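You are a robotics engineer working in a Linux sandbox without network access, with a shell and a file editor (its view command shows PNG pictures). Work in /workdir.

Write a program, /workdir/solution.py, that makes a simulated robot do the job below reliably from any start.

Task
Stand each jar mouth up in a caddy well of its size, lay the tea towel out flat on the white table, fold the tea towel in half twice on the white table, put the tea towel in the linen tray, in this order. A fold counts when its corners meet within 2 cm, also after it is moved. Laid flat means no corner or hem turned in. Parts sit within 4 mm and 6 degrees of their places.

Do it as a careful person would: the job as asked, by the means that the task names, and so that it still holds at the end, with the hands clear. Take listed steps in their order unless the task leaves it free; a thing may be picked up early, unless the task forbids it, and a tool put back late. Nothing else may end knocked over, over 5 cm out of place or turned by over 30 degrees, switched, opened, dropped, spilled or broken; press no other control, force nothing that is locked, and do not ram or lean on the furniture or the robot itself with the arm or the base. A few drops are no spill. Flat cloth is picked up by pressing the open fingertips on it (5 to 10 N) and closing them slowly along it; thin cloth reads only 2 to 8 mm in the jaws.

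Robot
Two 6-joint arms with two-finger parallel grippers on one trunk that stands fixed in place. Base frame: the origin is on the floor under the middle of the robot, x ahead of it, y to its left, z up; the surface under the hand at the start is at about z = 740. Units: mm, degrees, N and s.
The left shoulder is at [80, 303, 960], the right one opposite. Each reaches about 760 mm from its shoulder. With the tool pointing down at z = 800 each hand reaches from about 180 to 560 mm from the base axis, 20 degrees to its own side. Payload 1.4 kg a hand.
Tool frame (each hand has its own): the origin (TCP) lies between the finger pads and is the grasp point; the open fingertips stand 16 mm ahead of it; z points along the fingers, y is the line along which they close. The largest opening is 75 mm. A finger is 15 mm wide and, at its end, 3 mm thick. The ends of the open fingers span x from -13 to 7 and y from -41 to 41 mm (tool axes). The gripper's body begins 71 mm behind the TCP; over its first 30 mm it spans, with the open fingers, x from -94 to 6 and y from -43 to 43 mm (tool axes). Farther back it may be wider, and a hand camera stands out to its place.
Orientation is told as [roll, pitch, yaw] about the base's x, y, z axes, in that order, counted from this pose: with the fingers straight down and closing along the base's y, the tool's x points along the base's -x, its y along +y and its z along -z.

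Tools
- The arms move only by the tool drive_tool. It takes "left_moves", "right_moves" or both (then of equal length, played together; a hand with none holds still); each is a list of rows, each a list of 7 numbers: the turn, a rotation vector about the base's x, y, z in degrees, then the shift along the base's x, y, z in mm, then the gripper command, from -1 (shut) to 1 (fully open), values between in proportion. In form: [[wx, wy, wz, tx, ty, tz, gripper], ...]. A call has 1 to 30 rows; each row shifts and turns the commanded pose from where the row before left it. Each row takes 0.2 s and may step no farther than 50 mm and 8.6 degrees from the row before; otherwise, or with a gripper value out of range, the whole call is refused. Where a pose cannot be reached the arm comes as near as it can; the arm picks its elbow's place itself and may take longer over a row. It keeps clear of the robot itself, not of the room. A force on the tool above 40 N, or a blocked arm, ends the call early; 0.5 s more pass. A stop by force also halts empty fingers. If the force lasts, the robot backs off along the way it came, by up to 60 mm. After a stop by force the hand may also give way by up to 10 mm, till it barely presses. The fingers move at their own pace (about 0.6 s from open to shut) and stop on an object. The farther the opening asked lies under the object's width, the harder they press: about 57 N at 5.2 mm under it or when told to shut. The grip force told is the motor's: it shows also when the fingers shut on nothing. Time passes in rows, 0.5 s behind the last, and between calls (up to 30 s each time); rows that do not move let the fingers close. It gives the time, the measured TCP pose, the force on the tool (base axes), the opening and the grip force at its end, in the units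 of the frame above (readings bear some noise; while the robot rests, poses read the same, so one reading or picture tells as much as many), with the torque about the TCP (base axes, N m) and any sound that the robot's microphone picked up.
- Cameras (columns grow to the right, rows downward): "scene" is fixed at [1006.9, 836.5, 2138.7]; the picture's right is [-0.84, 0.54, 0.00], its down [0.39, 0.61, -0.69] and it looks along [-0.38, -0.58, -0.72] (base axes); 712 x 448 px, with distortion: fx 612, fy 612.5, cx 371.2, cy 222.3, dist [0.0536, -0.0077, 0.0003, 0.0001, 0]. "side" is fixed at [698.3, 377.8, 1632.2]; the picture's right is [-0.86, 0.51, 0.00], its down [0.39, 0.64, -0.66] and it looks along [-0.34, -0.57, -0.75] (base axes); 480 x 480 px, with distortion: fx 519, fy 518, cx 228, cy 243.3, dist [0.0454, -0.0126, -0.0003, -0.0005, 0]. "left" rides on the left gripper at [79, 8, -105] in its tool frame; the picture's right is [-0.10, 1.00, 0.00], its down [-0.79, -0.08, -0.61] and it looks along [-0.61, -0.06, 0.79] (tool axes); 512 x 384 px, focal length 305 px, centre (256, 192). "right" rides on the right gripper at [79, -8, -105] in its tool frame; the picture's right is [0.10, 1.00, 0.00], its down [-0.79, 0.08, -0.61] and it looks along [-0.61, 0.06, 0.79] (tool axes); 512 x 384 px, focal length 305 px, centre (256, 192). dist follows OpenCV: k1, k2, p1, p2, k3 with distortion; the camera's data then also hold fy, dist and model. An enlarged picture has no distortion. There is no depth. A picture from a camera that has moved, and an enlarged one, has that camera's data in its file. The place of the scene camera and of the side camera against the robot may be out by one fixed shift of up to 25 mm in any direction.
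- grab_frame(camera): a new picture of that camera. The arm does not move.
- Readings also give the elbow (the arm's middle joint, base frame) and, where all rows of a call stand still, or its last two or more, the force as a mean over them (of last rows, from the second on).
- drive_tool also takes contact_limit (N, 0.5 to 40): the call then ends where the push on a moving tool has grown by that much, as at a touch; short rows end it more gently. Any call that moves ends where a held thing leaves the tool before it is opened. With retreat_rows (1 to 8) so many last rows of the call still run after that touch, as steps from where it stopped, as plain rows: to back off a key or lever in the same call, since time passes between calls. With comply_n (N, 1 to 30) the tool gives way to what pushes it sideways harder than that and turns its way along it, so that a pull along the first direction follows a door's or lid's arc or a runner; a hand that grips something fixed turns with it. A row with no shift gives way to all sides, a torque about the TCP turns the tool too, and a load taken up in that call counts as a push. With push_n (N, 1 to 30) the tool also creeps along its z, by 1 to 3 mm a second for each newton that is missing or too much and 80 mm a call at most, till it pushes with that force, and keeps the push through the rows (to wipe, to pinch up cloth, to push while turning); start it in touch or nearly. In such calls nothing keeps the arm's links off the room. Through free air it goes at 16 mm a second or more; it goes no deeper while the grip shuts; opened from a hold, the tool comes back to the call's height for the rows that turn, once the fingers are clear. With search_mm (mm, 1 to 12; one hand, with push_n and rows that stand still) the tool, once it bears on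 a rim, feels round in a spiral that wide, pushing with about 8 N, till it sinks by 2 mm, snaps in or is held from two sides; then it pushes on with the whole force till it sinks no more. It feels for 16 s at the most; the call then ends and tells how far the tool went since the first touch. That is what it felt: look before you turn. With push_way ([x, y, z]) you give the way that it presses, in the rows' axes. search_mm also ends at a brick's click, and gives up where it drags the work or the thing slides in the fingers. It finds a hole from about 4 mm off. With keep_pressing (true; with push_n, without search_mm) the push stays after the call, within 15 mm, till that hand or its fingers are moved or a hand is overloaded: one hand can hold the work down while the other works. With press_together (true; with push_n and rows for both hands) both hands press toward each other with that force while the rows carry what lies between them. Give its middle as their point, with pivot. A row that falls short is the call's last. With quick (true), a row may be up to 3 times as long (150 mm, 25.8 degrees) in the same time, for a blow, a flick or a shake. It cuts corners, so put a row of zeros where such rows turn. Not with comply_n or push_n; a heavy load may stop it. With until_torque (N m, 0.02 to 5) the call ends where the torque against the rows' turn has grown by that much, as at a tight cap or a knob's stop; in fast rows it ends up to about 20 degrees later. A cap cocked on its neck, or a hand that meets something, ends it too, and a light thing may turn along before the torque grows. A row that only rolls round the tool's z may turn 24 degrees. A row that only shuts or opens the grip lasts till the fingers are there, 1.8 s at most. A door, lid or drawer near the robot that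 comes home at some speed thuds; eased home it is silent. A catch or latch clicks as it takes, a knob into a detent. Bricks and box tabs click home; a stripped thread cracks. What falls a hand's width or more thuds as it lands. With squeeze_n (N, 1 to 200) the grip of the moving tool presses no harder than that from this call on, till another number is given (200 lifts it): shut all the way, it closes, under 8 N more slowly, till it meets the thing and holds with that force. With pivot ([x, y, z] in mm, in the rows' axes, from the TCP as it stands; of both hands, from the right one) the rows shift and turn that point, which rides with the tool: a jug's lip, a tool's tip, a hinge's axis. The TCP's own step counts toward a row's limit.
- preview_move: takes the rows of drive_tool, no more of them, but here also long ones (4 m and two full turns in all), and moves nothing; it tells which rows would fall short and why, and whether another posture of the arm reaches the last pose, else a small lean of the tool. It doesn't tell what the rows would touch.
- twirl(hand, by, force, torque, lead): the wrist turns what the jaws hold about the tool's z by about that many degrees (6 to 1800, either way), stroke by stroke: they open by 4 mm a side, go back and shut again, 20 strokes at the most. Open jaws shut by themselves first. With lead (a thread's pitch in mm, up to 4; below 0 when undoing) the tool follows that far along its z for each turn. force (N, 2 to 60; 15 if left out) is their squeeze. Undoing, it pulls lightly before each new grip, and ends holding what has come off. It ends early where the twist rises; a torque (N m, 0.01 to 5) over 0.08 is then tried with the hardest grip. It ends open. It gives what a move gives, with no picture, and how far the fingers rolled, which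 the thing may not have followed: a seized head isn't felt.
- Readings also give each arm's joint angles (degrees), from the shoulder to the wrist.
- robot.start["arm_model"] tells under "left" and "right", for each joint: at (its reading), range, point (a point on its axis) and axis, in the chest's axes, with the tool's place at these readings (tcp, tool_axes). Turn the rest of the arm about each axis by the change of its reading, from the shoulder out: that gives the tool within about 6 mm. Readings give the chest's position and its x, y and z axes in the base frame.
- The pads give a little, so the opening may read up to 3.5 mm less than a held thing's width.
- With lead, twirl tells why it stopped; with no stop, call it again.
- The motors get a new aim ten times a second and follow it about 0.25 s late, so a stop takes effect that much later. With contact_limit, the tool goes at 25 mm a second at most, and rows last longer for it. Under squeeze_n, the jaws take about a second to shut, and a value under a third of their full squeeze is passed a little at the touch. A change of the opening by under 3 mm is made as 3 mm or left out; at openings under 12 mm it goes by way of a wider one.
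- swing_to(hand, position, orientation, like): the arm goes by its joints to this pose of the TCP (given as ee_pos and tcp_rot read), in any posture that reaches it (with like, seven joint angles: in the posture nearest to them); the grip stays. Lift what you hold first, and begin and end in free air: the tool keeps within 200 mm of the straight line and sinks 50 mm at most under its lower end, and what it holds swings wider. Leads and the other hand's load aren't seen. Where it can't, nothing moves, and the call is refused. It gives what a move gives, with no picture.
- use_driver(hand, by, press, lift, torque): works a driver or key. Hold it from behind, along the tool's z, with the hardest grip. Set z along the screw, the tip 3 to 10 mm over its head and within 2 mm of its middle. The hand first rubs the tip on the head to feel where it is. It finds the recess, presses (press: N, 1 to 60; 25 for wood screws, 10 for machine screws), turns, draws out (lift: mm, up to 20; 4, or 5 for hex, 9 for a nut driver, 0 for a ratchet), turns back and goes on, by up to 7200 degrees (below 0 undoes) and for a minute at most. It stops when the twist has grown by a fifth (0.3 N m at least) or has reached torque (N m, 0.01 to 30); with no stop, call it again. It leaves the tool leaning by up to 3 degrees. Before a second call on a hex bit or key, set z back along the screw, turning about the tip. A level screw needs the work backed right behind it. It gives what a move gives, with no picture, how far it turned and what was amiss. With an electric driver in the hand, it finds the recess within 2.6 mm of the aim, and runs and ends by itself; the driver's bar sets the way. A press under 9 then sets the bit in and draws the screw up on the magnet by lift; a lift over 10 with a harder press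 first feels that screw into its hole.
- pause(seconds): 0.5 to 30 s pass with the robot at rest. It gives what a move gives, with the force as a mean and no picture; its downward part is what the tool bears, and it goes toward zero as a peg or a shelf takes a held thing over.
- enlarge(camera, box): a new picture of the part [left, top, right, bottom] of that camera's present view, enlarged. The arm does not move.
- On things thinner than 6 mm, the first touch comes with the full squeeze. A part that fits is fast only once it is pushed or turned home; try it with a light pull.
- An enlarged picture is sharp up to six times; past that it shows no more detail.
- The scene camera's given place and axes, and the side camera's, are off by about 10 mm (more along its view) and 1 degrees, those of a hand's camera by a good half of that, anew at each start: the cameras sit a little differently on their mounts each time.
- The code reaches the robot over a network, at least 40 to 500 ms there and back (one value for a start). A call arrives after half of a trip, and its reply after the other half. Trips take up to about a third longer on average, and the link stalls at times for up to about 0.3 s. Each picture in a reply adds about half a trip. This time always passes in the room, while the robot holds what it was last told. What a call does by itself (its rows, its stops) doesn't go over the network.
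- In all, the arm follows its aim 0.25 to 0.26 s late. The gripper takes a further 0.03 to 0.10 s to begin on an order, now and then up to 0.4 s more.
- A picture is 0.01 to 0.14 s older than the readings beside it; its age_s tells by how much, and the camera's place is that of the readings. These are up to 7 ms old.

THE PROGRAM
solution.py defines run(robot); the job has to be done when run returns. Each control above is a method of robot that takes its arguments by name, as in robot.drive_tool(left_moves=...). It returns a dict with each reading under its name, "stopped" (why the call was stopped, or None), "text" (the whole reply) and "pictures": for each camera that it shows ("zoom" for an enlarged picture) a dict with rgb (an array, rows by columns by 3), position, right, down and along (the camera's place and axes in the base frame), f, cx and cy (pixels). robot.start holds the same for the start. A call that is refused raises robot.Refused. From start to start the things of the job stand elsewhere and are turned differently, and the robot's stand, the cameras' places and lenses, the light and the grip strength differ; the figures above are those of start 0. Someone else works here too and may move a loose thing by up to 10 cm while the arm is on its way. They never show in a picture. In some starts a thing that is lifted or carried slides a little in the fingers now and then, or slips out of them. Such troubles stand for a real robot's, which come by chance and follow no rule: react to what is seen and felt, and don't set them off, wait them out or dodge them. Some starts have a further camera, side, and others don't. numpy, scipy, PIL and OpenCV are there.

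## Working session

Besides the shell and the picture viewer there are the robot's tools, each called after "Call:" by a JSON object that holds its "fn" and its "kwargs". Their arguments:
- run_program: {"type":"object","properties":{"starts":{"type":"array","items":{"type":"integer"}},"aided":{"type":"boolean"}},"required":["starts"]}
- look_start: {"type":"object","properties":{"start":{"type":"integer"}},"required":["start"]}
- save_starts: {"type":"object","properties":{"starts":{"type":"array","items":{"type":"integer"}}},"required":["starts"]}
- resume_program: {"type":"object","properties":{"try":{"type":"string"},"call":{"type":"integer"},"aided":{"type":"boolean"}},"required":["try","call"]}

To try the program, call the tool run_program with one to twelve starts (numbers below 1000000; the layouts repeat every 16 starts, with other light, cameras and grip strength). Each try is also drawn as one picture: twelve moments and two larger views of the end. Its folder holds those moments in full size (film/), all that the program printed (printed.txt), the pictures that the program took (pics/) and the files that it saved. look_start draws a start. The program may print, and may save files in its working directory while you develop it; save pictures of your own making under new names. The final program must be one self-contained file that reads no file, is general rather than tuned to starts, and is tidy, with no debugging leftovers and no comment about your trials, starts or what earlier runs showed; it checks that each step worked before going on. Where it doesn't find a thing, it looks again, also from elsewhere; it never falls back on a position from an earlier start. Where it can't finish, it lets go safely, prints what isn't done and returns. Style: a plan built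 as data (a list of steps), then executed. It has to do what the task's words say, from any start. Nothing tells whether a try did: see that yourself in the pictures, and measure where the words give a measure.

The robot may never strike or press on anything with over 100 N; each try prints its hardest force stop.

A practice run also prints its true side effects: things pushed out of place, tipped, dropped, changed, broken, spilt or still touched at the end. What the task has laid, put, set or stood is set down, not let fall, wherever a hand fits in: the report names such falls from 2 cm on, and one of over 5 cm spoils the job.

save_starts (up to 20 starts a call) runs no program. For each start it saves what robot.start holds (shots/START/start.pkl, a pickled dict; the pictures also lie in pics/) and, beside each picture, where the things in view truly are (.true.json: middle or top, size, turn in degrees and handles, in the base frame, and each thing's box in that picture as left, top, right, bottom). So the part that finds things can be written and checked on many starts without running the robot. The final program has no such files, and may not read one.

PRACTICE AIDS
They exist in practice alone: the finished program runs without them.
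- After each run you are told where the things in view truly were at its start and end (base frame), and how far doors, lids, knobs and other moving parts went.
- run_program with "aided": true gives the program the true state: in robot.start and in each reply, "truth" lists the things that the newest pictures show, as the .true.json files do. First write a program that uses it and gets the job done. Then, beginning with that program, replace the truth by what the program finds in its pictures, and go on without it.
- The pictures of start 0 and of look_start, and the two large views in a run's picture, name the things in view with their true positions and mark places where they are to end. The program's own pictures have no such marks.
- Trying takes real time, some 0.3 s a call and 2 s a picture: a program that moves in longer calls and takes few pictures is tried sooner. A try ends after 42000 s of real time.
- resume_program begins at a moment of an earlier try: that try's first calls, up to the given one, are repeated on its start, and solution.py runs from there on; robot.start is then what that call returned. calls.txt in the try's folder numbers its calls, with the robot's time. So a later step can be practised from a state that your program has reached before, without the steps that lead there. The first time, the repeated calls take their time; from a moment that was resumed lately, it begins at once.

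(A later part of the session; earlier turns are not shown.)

View /workdir/view/a.png

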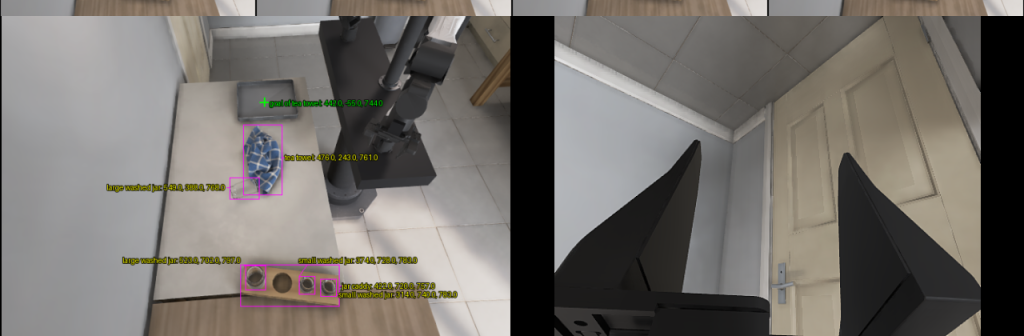

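```bash
cd /workdir; cat > /tmp/e.py <<'E'
import sys; sys.path.insert(0,'/workdir/dev')
from ed import *
between('70_towel_see.py','    def locate(self, view, reach=15):','\n\nclass Towel:','''    def check(self, own):
        """How blue the cloth is at places that count from the corner."""
        is_stripe = -own * np.sign(self.hems @ self.pale) % CHECK < STRIPE
        return blur(np.where(is_stripe, 0.3, 1).prod(axis=-1) * (own > 0).all(axis=-1), 1.2)

    def tint(self, view, own):
        """How blue a view shows such places, and whether it shows them."""
        pixels = view.project(self.corner + own @ self.hems)
        shade = np.log(sample(blur(view.rgb, 0.6), pixels, 0) + 12)
        return shade[..., 2] - shade[..., 0], sample(view.unhidden(), pixels, 0) > 0.9

    def locate(self, view, reach=15):
        """How well a view shows the check near there (1 at best), and by how much it lies off."""
        steps, inner = np.arange(-48.0 - reach, 49 + reach), np.s_[reach:-reach, reach:-reach]
        own = np.stack(np.meshgrid(steps, steps), axis=-1) + self.spot
        check, (tint, shown) = self.check(own), self.tint(view, own[inner])
        if (shown * check[inner]).sum() < 500:
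            return 0.0, np.zeros(3)
        match = np.nan_to_num(cv2.matchTemplate(check, tint, cv2.TM_CCOEFF_NORMED, mask=np.float32(shown)), posinf=0)
        return match.max(), (reach - np.array(np.unravel_index(match.argmax(), match.shape))[::-1]) @ self.hems

    def tuck(self, views):
        """How much is missing at the corner, along its diagonal."""
        own, evidence = np.stack(np.meshgrid(*[np.arange(-12, 48)] * 2), axis=-1), []
        check = self.check(own)
        for view in views:
            match, shift = self.locate(view)
            tint, shown = replace(self, corner=self.corner + shift).tint(view, own)
            if match > 0.6 and shown.all():
                table, blue = np.median(tint[check < 0.01]), np.median(tint[check > 0.99])
                surplus = check * ((tint - table) / (blue - table) - check / 2)
                evidence.append(np.bincount(own.sum(axis=-1).clip(min=0).ravel(), surplus.ravel()).cumsum())
        return np.sum(evidence, axis=0).argmin() / np.sqrt(2) if evidence else np.nan
''')
sub('70_towel_see.py',("    def tips(self):",'''    @cached_property
    def tucks(self):
        return np.array([patch.tuck(self.views) for patch in self.corner_patches(self.pale_way())])

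    def tips(self):'''),
("""disc(14 if self.raggedness < 15 else 60))
        return (bare & cv2.erode(self.mask, disc(11)) | cloth & beside & cv2.dilate(self.mask, disc(40))).sum() > 200""",
"""disc(14 if self.raggedness < 15 and self.area > 0.4 * TOWEL_AREA else 60))
        return (bare & cv2.erode(self.mask, disc(11)) | cloth & beside & cv2.dilate(self.mask, disc(40))).sum() > 300"""))
sub('55_survey.py',("""        near = jar.middle
    if score > 0.27:""","""        near = jar.middle
        if score < least_hint:
            return
    if score > 0.27:"""),("def look_for_fallen_jar(station, kind, near):","def look_for_fallen_jar(station, kind, near, least_hint=0.0):"),
("""        if not missing_kinds(room):
            return


def survey""","""        if not missing_kinds(room):
            return
    for spot in sorted(table_points(room.table, 150), key=lambda spot: norm(spot - near).min() if earlier else 0):
        for kind in set(missing_kinds(room)):
            look_for_fallen_jar(station, kind, spot, 0.2)


def survey"""))
sub('42_jars_see.py',("(room.from_towel(middles) > 20)","(room.from_towel(middles) > 8)"))
E
python3 /tmp/e.py; python3 build.py; grep -n "def table_points" -A8 src/*.py; grep -n "def missing_kinds" -A6 src/*.py; cat dev/lg.py | head -40; ls runs/*/log.pk; grep -a -i "trouble\|fallen" runs/026_start3/out.txt | dev/c.sh | cut -c1-150 | head -12
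```

```text
3041 lines
src/55_survey.py:73:def table_points(table, step=90):
src/55_survey.py-74-    points = table.to_room(at_height(square_steps(TABLE_HALF[0], step), TABLE_Z))
src/55_survey.py-75-    return points[table.outside(points) < 0]
src/55_survey.py-76-
src/55_survey.py-77-
src/55_survey.py-78-def calibrate_on_table(station, views):
src/55_survey.py-79-    """Finds the table and refines the calibration on its edges and on the fingertips."""
src/55_survey.py-80-    room, calibration = station.room, station.calibration
src/55_survey.py-81-    clarity, place = find_table([view.refresh() for view in views], room.caddy)
src/55_survey.py:110:def missing_kinds(room):
src/55_survey.py-111-    loose, wanted = [jar.kind for jar in room.jars if jar.well is None], list(map(kind_for, room.free_wells))
src/55_survey.py-112-    return [kind for kind in JAR_KINDS if loose.count(kind) < wanted.count(kind)]
src/55_survey.py-113-
src/55_survey.py-114-
src/55_survey.py-115-def locate_jars(station, views, least_score=0.24):
src/55_survey.py-116-    """Finds the jars that stand on the table; those in wells stay as they are known."""
import pickle,cv2,numpy as np,glob,sys
sys.path.insert(0,'/workdir/dev')
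np.set_printoptions(precision=2,suppress=True,linewidth=200)
def load(run,decode=True):
    out=[]
    with open(f'/workdir/runs/{run}/log.pk','rb') as f:
        while True:
            try: n,k,r=pickle.load(f)
            except EOFError: break
            if decode:
                for p in r['pictures'].values(): p['rgb']=cv2.imdecode(p['rgb'],1)
            out.append((n,k,r))
    return out
def state(run):
    import sol
    S=pickle.load(open(f'/workdir/runs/{run}/state.pk','rb'))
    for vs in S[1:]:
        for v in vs:
            if not hasattr(v,'filled'): v.filled=(v.rgb.max(2)>0).astype(np.uint8) if not v.camera.arm else np.ones(v.rgb.shape[:2],np.uint8)
            v.refresh()
    return S
def to_mine(st,n):
    """rigid map truth->my frame from the caddy"""
    import truth,sol
    c=truth.things(n%16)[0]; T=sol.Landmark.caddy([*c['centre'][:2],np.radians(c['yaw']+90)])
    a=sol.bearing(st.room.caddy.middle)-sol.bearing(T.middle); R=sol.turn_about(2,a); d=st.room.caddy.middle-R@T.middle
    return lambda p:R@np.array(p,float)+d, a
ALL=[0,1,2,3,4,5,6,8,10,11,13,15]
def logviews(run,st):
    """all pictures of a run as Views under st's calibration"""
    import sol
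    out={}
    for i,(n,k,r) in enumerate(load(run)):
        if 'left_ee_pos' in r:
            for a in st.arms:
                old=a.read; a.take(r); a.sense=np.where(abs(a.read-old)>0.002,np.sign(a.read-old),a.sense)
        if n in('grab_frame','enlarge'): out[i]=sol.View(st.cameras[k['camera']],list(r['pictures'].values())[0],st.arms); out[i].truth=r.get('truth')
    return out
runs/006_start0/log.pk
runs/006_start1/log.pk
runs/006_start10/log.pk
runs/006_start11/log.pk
runs/006_start13/log.pk
runs/006_start15/log.pk
runs/006_start2/log.pk
runs/006_start3/log.pk
runs/006_start4/log.pk
runs/006_start5/log.pk
runs/006_start6/log.pk
runs/006_start8/log.pk
runs/007_start12/log.pk
runs/007_start13/log.pk
runs/007_start14/log.pk
runs/007_start2/log.pk
runs/007_start7/log.pk
runs/007_start9/log.pk
runs/008_start11/log.pk
runs/008_start12/log.pk
runs/008_start13/log.pk
runs/008_start14/log.pk
runs/008_start2/log.pk
runs/008_start7/log.pk
runs/009_start0/log.pk
runs/009_start1/log.pk
runs/009_start10/log.pk
runs/009_start11/log.pk
runs/009_start15/log.pk
runs/009_start2/log.pk
runs/009_start3/log.pk
runs/009_start4/log.pk
runs/009_start5/log.pk
runs/009_start6/log.pk
runs/009_start8/log.pk
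runs/009_start9/log.pk
runs/010_start0/log.pk
runs/010_start1/log.pk
runs/010_start11/log.pk
runs/010_start12/log.pk
runs/010_start2/log.pk
runs/010_start5/log.pk
runs/010_start6/log.pk
runs/010_start7/log.pk
runs/010_start8/log.pk
runs/010_start9/log.pk
runs/011_start9/log.pk
runs/012_start9/log.pk
runs/013_start9/log.pk
runs/014_start9/log.pk
runs/015_start9/log.pk
runs/016_start9/log.pk
runs/017_start9/log.pk
runs/018_start9/log.pk
runs/019_start0/log.pk
runs/019_start5/log.pk
runs/019_start7/log.pk
runs/020_start4/log.pk
runs/021_start4/log.pk
runs/022_start4/log.pk
runs/023_start4/log.pk
runs/024_start4/log.pk
runs/025_start4/log.pk
runs/027_start1/log.pk
runs/028_start1/log.pk
runs/029_start1/log.pk
runs/030_start1/log.pk
runs/031_start1/log.pk
runs/032_start1/log.pk
runs/033_start1/log.pk
runs/034_start1/log.pk
runs/035_start1/log.pk
runs/036_start1/log.pk
runs/037_start1/log.pk
runs/038_start1/log.pk
runs/039_start1/log.pk
runs/040_start1/log.pk
runs/041_start1/log.pk
runs/042_start1/log.pk
runs/044_start1/log.pk
runs/045_start1/log.pk
runs/046_start1/log.pk
runs/047_start1/log.pk
runs/048_start1/log.pk
runs/049_start1/log.pk
runs/050_start1/log.pk
runs/051_start1/log.pk
runs/052_start1/log.pk
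runs/053_start1/log.pk
runs/054_start1/log.pk
runs/055_start1/log.pk
runs/056_start1/log.pk
runs/057_start1/log.pk
runs/058_start1/log.pk
runs/059_start1/log.pk
runs/060_start1/log.pk
runs/061_start1/log.pk
runs/062_start1/log.pk
runs/063_start1/log.pk
runs/064_start1/log.pk
runs/065_start1/log.pk
runs/066_start1/log.pk
runs/067_start1/log.pk
runs/068_start1/log.pk
runs/069_start1/log.pk
runs/070_start1/log.pk
runs/071_start1/log.pk
runs/072_start1/log.pk
runs/073_start1/log.pk
runs/074_start1/log.pk
runs/075_start1/log.pk
[98 171s] run TROUBLE the well is not in sight
[249 423s] run TROUBLE the tea towel has been moved
```

```bash
cd /workdir/dev; cat > t58.py <<'E'
import sys,pickle,glob,numpy as np,cv2; sys.path.insert(0,'/workdir/dev'); import sol,lg; from sol import *
sys.modules['__main__'].__dict__.update({k:v for k,v in sol.__dict__.items() if isinstance(v,type)})
np.set_printoptions(precision=1,suppress=True,linewidth=200,legacy='1.25')
exec(open('jr.py').read()); exec(open('kit3.py').read()); rows=[]
for run in sys.argv[1:]:
    fs=sorted(glob.glob(f'/workdir/runs/{run}/t[0-9]*.pk')); V=None
    for f in fs:
        n=int(f.split('/t')[-1][:-3])
        try:
            st,known=pickle.load(open(f,'rb'))
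            if known['tea towel'].get('lies_open',0)<.9: continue
            V=V or lg.logviews(run,st); vs=[V[i] for i in range(n-7,n+1) if i in V]; tw=Towel(st.room,vs)
            class R: pass
            R.known=known; c=towel_truth(st,R); k=norm(tw.corners[:,None,:2]-c[:,:2]).argmin(1)
            print(run,n,len(vs),'rag %.0f'%tw.raggedness,'corner',k,'err',norm(tw.corners[:,:2]-c[k,:2]).round(),'z',(c[k,2]-740).round(),'tucks',tw.tucks)
            own=np.stack(np.meshgrid(*[np.arange(-15,60,.75)]*2),axis=-1); r=[]
            for p,t in zip(tw.corner_patches(tw.pale_way()),tw.tucks):
                v=max(vs,key=lambda v:p.locate(v)[0]); px=v.project(p.corner+own@p.hems).astype(np.float32); im=cv2.remap(v.rgb.astype(np.uint8),px[...,0],px[...,1],1)[...,::-1].copy(); cv2.putText(im,'%.0f'%t,(2,12),0,.45,(0,0,255),1); r.append(im)
            rows.append(np.hstack(r+[0*im[:,:8]]))
        except Exception as e: print(run,n,'ERR',repr(e)[:100])
rows+=[0*rows[0]]*(-len(rows)%3); cv2.imwrite('/workdir/view/a.png',np.vstack([np.hstack(rows[i:i+3]) for i in range(0,len(rows),3)]))
E
python3 t58.py 019_start0 019_start5 019_start7 020_start4 021_start4 022_start4 023_start4 024_start4 025_start4 027_start1 028_start1 053_start1 2>&1 | cut -c1-170 | tail -30
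```

```text
019_start0 396 4 rag 14 corner [2 1 0 3] err [ 8. 26.  8.  4.] z [ 2. 22.  8.  1.] tucks [ 2.8  0.  17.   2.8]
019_start0 410 4 rag 18 corner [2 1 0 3] err [ 8. 22.  8.  6.] z [ 2. 22.  8.  1.] tucks [ 3.5  0.  16.3  0. ]
019_start5 242 6 rag 13 corner [3 0 1 2] err [ 5. 15. 14.  4.] z [9. 9. 2. 1.] tucks [ 0.   9.2 23.3  5.7]
019_start7 218 6 rag 7 corner [0 1 2 3] err [ 4. 10.  2.  6.] z [2. 1. 1. 1.] tucks [17.  11.3  0.   9.2]
019_start7 229 4 rag 14 corner [0 1 2 3] err [10. 12.  3.  5.] z [2. 1. 1. 1.] tucks [10.6  4.2  0.   4.9]
019_start7 240 4 rag 14 corner [0 1 2 3] err [6. 7. 3. 4.] z [2. 1. 1. 1.] tucks [18.4  3.5  0.   9.2]
019_start7 251 4 rag 8 corner [0 1 2 3] err [ 6. 11.  3.  5.] z [2. 1. 1. 1.] tucks [17.7  4.9  0.   9.2]
019_start7 263 4 rag 11 corner [0 1 2 3] err [ 6. 10.  1.  5.] z [2. 1. 1. 1.] tucks [17.7  9.9  0.   9.9]
019_start7 276 4 rag 13 corner [0 1 2 3] err [13. 11.  2.  3.] z [2. 1. 1. 1.] tucks [12.7  3.5  0.   4.2]
019_start7 290 4 rag 10 corner [0 1 2 3] err [ 5. 10.  1.  5.] z [2. 1. 1. 1.] tucks [12.7  3.5  3.5  3.5]
019_start7 301 4 rag 9 corner [0 1 2 3] err [ 8. 14.  2.  6.] z [2. 1. 1. 1.] tucks [10.6  4.9  0.   4.2]
```

View /workdir/view/a.png

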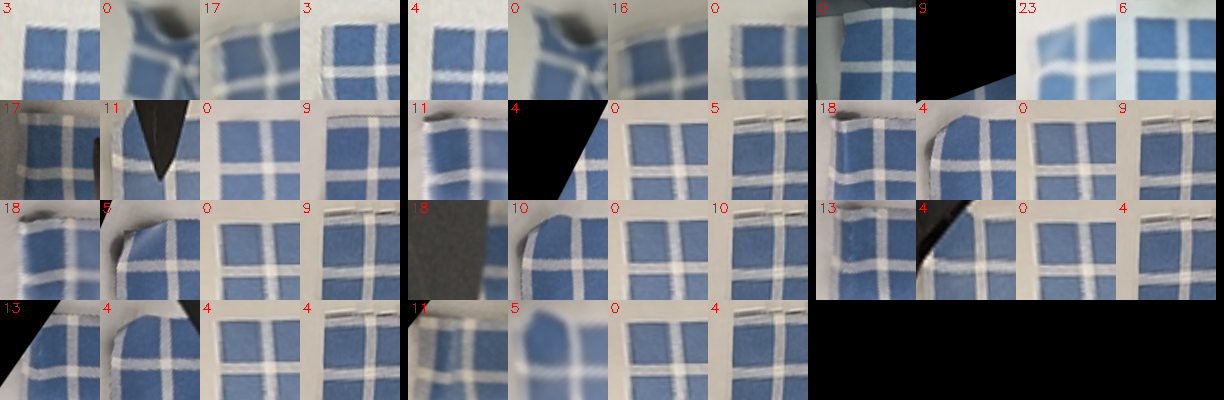

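```bash
cd /workdir
grep -a -B7 -A1 -m1 "blocked" runs/026_start13/out.txt | dev/c.sh | cut -c1-260; cat src/50_station.py | sed -n '1,160p'
```

```text
[182 309s] best_haul c12.6 gap21 r [ 401 -324]>[ 745 -240] l [ 271 -348]>[467 91] [TIP_PINCH]
[189 362s] follow [r [-1.6 0.1 3.3] 8.8 l [ 3.8 -4.5 9. ] 8.8]
[190 368s] send [r 3.0 42.5 l 7.1 11.1]
[192 368s] pinch c12.6 gap21 r [ 401 -324]>[ 745 -240] l [ 271 -348]>[467 91] [3.0 42.5 [6 8 0] 7.1 11.1 [-2 3 7]]
[194 378s] advance 182 156 [2.9 3.0]
[196 384s] resync 
[197 385s] resync 
[197 385s] follow TROUBLE a move fell short: stopped in row 26 right hand: the arm was blocked forearm on the other arm; the commanded pose is now the measured one
[197 385s] advance TROUBLE a move fell short: stopped in row 26 right hand: the arm was blocked forearm on the other arm; the commanded pose is now the measured one
# -------------------------------------------------------------------------- getting about, looking

FOLDED = np.array([0, -35, 115, 75, 0, 0]) * DEG


class Station:
    """The robot at its table: safe travel, pictures and the calibration."""

    def __init__(self, robot):
        self.rig, self.random = Rig(robot), np.random.default_rng(0)
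        self.arms = self.rig.arms
        hands = {arm.name: arm for arm in self.arms}
        self.cameras = {name: Camera(name, picture, hands.get(name))
                        for name, picture in robot.start["pictures"].items()}
        self.forget()

    def forget(self):
        """Drops all that has been learnt of the room and the cameras."""
        self.room = Room()
        self.fixed = [camera for camera in self.cameras.values() if not camera.arm]
        self.calibration = Calibration(self.arms, self.cameras.values())

    def clearance(self, arm, joints, opening=FULL_OPENING, ignore=()):
        """Distance from an arm to the room and to the other arm as it stands."""
        other = self.rig.other(arm)
        return np.minimum(self.room.clearance(arm, joints, opening, ignore),
                          gap_between(arm, joints, other, other.joints, (opening, other.width)) - 5)

    def route(self, arm, goal, ignore=()):
        """A joint path to the goal that keeps clear, by way of raised postures if need be."""
        start, opening = arm.joints, max(arm.opening, arm.width)
        ends = self.clearance(arm, np.array([start, goal]), opening, ignore)

        def detours(q):
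            position, tool = arm.forward(q)
            poses = [position + 50 * UP, position + 110 * UP, position - 70 * tool[:, 2] + 40 * UP]
            postures = [q] + [arm.inverse(p, tool) for p in poses]
            postures += [q + np.array([swivel * arm.side, -lift, 0, 0, 0, 0]) * DEG
                         for swivel, lift in ((0, 15), (0, 30), (10, 3), (25, 0), (25, 20), (-25, 10))]
            postures += [np.append(q[0] + swivel * arm.side * DEG, FOLDED[1:]) for swivel in (0, 35)]
            return [p for p in postures if p is q or arm.slack(p) > 0]

        def length(vias):
            return abs(np.diff([start, *vias, goal], axis=0)).max(axis=1).sum()

        narrow = None
        for vias in sorted(itertools.product(detours(start), detours(goal)), key=length):
            legs = zip((start, *vias), (*vias, goal))
            path = np.vstack([np.linspace(a, b, int(abs(b - a).max() / (2.5 * DEG)) + 2) for a, b in legs])
            way = np.concatenate([[0], np.cumsum(norm(np.diff(arm.forward(path)[0], axis=0)))])
            needed = np.minimum(22, np.minimum(ends[0] + 0.1 * way, ends[1] + 0.1 * (way[-1] - way)) - 3)
            gaps = self.clearance(arm, path, opening, ignore)
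            if (gaps > needed).all():
                return path
            if narrow is None and (gaps > np.minimum(needed - 3, 10)).all():
                narrow = path
        if narrow is None:
            raise Trouble(f"the {arm.name} arm has no clear way")
        return narrow

    def travel(self, arm, goal, ignore=(), speed=1.0, rest=1):
        if abs(goal - arm.joints).max() > 1.5 * DEG:
            self.rig.follow({arm: self.route(arm, goal, ignore)}, speed, rest=rest)

    def visit(self, arm, postures):
        """Travels to the first of some postures to which there is a clear way; returns its number."""
        for number, posture in enumerate(postures[:6]):
            try:
                path = self.route(arm, posture)
            except Trouble:
                continue
            if abs(posture - arm.joints).max() > 1.5 * DEG:
                self.rig.follow({arm: path}, rest=2)
            return number
        raise Trouble(f"the {arm.name} arm has no clear way")

    def park(self, *arms, showing=np.zeros((0, 3))):
        """Folds arms away, each where it hides least of some points from the fixed cameras."""
        waiting = list(arms or self.arms)
        for number, arm in enumerate(waiting):
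            postures = FOLDED + np.outer([55, 90, 125, 20], [arm.side * DEG, 0, 0, 0, 0, 0])
            centres, radii = arm.balls(postures, arm.width)
            cost = 0.03 * abs(postures - arm.joints).max(axis=1) + [0, 0.03, 0.06, 0.06]
            for camera in self.fixed if len(showing) else ():
                eye = camera.pose()[0]
                beside = norm(np.cross(centres[:, :, None] - eye, unit(showing - eye)))
                cost += (beside < radii[:, None] + 15).any(axis=1).mean(axis=1)
            try:
                self.visit(arm, postures[np.argsort(cost + 9 * (self.clearance(arm, postures) < 25))])
            except Trouble:
                if number:
                    raise
                waiting += [self.rig.other(arm), arm]

    def let_go(self, *arms):
        """Opens hands and lifts those that are low off whatever is under them."""
        for arm in arms or self.arms:
            if arm.opening < FULL_OPENING:
                self.rig.set_jaws({arm: min(max(arm.width + 18, 45), FULL_OPENING)})
            position, tool = arm.pose
            path = arm.inverse(np.linspace(position, at_height(position, SAFE_HEIGHT + 45), 12), tool)
            path = path[np.minimum.accumulate(arm.slack(path)) > min(arm.slack(arm.joints), 0) - 2 * DEG]
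            if position[2] < SAFE_HEIGHT + 35:
                self.rig.follow({arm: path}, speed=0.4)
            arm.opening = FULL_OPENING

    def look(self, camera, around=None):
        """A new view; with points `around`, enlarged to what holds them, or None if they are out of sight."""
        if around is not None:
            pixels = camera.pixels(around, camera.pose())
            low, high = (np.clip(edge, 0, camera.size).astype(int) for edge in (pixels.min(0), pixels.max(0)))
            if (high - low).min() < 12:
                return None
            if (camera.size / (high - low)).min() > 1.3:
                reply = self.rig.call("enlarge", camera=camera.name, box=[*low.tolist(), *high.tolist()])
                return View(camera, reply["pictures"]["zoom"], self.arms)
        return View(camera, self.rig.call("grab_frame", camera=camera.name)["pictures"][camera.name], self.arms)

    def watch(self, around):
        """Views of some points from the fixed cameras."""
        return [view for view in (self.look(camera, around) for camera in self.fixed) if view]

    def viewpoints(self, arm, points, weights=1.0, margin=15):
        """Clear postures that show much of some points, and how steeply they show each (0: not at all)."""
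        camera = self.cameras[arm.name]
        joints = self.random.uniform([-1.1, -0.9, 0.7, 0, -0.6, -1.75], [1.1, 1.2, 2.6, 1.45, 0.6, 1.75], (12000, 6))
        joints[:, 0] += bearing(points.mean(axis=0) - arm.base)
        joints = joints[arm.slack(joints) > 0]
        eyes, axes = arm.camera(joints)
        seen = camera.clear_of_fingers(points, (eyes, axes), margin)
        best = np.argsort(-(seen * weights).sum(axis=1), kind="stable")[:500]
        best = best[self.clearance(arm, joints[best]) > 28]
        sight = unit(eyes[best, None] - points)
        steepness = seen[best] * sight[..., 2]
        for z in (TRUNK_BOTTOM, TRUNK_TOP):
            crossing = points + sight * (z - points[:, 2:]) / np.maximum(sight[..., 2:], 1e-3)
            steepness *= (abs(crossing[..., :2] - TRUNK_MIDDLE) > TRUNK_HALF).any(axis=-1) | (eyes[best, 2:] < z)
        return joints[best], steepness

    def overlook(self, arms, points, enlarged=False):
        """Views, one for each arm listed, that together show as much of some points as can be."""
        views, times_seen = [], np.zeros(len(points))
        for arm in arms:
            weights = 1 / (1 + 3 * times_seen) ** 2
            joints, steepness = self.viewpoints(arm, points, weights)
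            if not steepness.any():
                continue
            gain = np.sqrt(steepness) @ weights * (1 - 0.03 * abs(joints - arm.joints).max(axis=1))
            order = np.argsort(-gain)
            times_seen += steepness[order[self.visit(arm, joints[order])]]
            views.append(self.look(self.cameras[arm.name], surroundings(points, 30) if enlarged else None))
        return [view for view in views if view]


def surroundings(points, margin, rise=0.0):
    """The corners of boxes around points, for choosing what to enlarge."""
    steps = np.array(list(itertools.product((-margin, margin), (-margin, margin), (0, rise))))
    return (np.reshape(points, (-1, 1, 3)) + steps).reshape(-1, 3)
```

```bash
cd /workdir; ls src dev; wc -l src/*
```

```text
dev:
__pycache__
c.sh
ed.py
fake.py
harness.py
jr.py
kin.py
kit3.py
kit3_hook.txt
kit6.py
lg.py
mont.py
o.sh
old
pick.py
pics.py
pnp.pkl
r.sh
r2.sh
replay.py
rows.py
s.sh
seq.py
smoke.sh
sol.py
t1.py
t10.py
t11.py
t12.py
t13.py
t14.py
t15.py
t16.py
t17.py
t18.py
t19.py
t2.py
t20.py
t21.py
t22.py
t23.py
t24.py
t25.py
t26.py
t27.py
t28.py
t29.py
t3.py
t30.py
t31.py
t32.py
t33.py
t34.py
t35.py
t36.py
t37.py
t38.py
t39.py
t3b.py
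t4.py
t40.py
t41.py
t42.py
t43.py
t44.py
t45.py
t46.py
t47.py
t48.py
t49.py
t5.py
t50.py
t51.py
t52.py
t53.py
t54.py
t55.py
t56.py
t57.py
t58.py
t6.py
t7.py
t8.py
t9.py
truth.py
tw.py
vis0.py
x_calib.py
x_full.py
x_jars.py
x_r.py
x_r1.py
x_r2.py
x_r3.py
x_smoke.py
x_smoke2.py
x_towel.py
xbot.py

src:
00_head.py
10_arm.py
20_rig.py
30_view.py
35_calib.py
40_find.py
42_jars_see.py
43_close.py
45_room.py
50_station.py
55_survey.py
60_jar_plan.py
62_jar_move.py
70_towel_see.py
72_towel_haul.py
74_towel_steps.py
80_plan.py
   106 src/00_head.py
   195 src/10_arm.py
   144 src/20_rig.py
   144 src/30_view.py
   250 src/35_calib.py
   148 src/40_find.py
   145 src/42_jars_see.py
    99 src/43_close.py
    80 src/45_room.py
   160 src/50_station.py
   178 src/55_survey.py
   119 src/60_jar_plan.py
   252 src/62_jar_move.py
   250 src/70_towel_see.py
   368 src/72_towel_haul.py
   361 src/74_towel_steps.py
    41 src/80_plan.py
  3040 total
```

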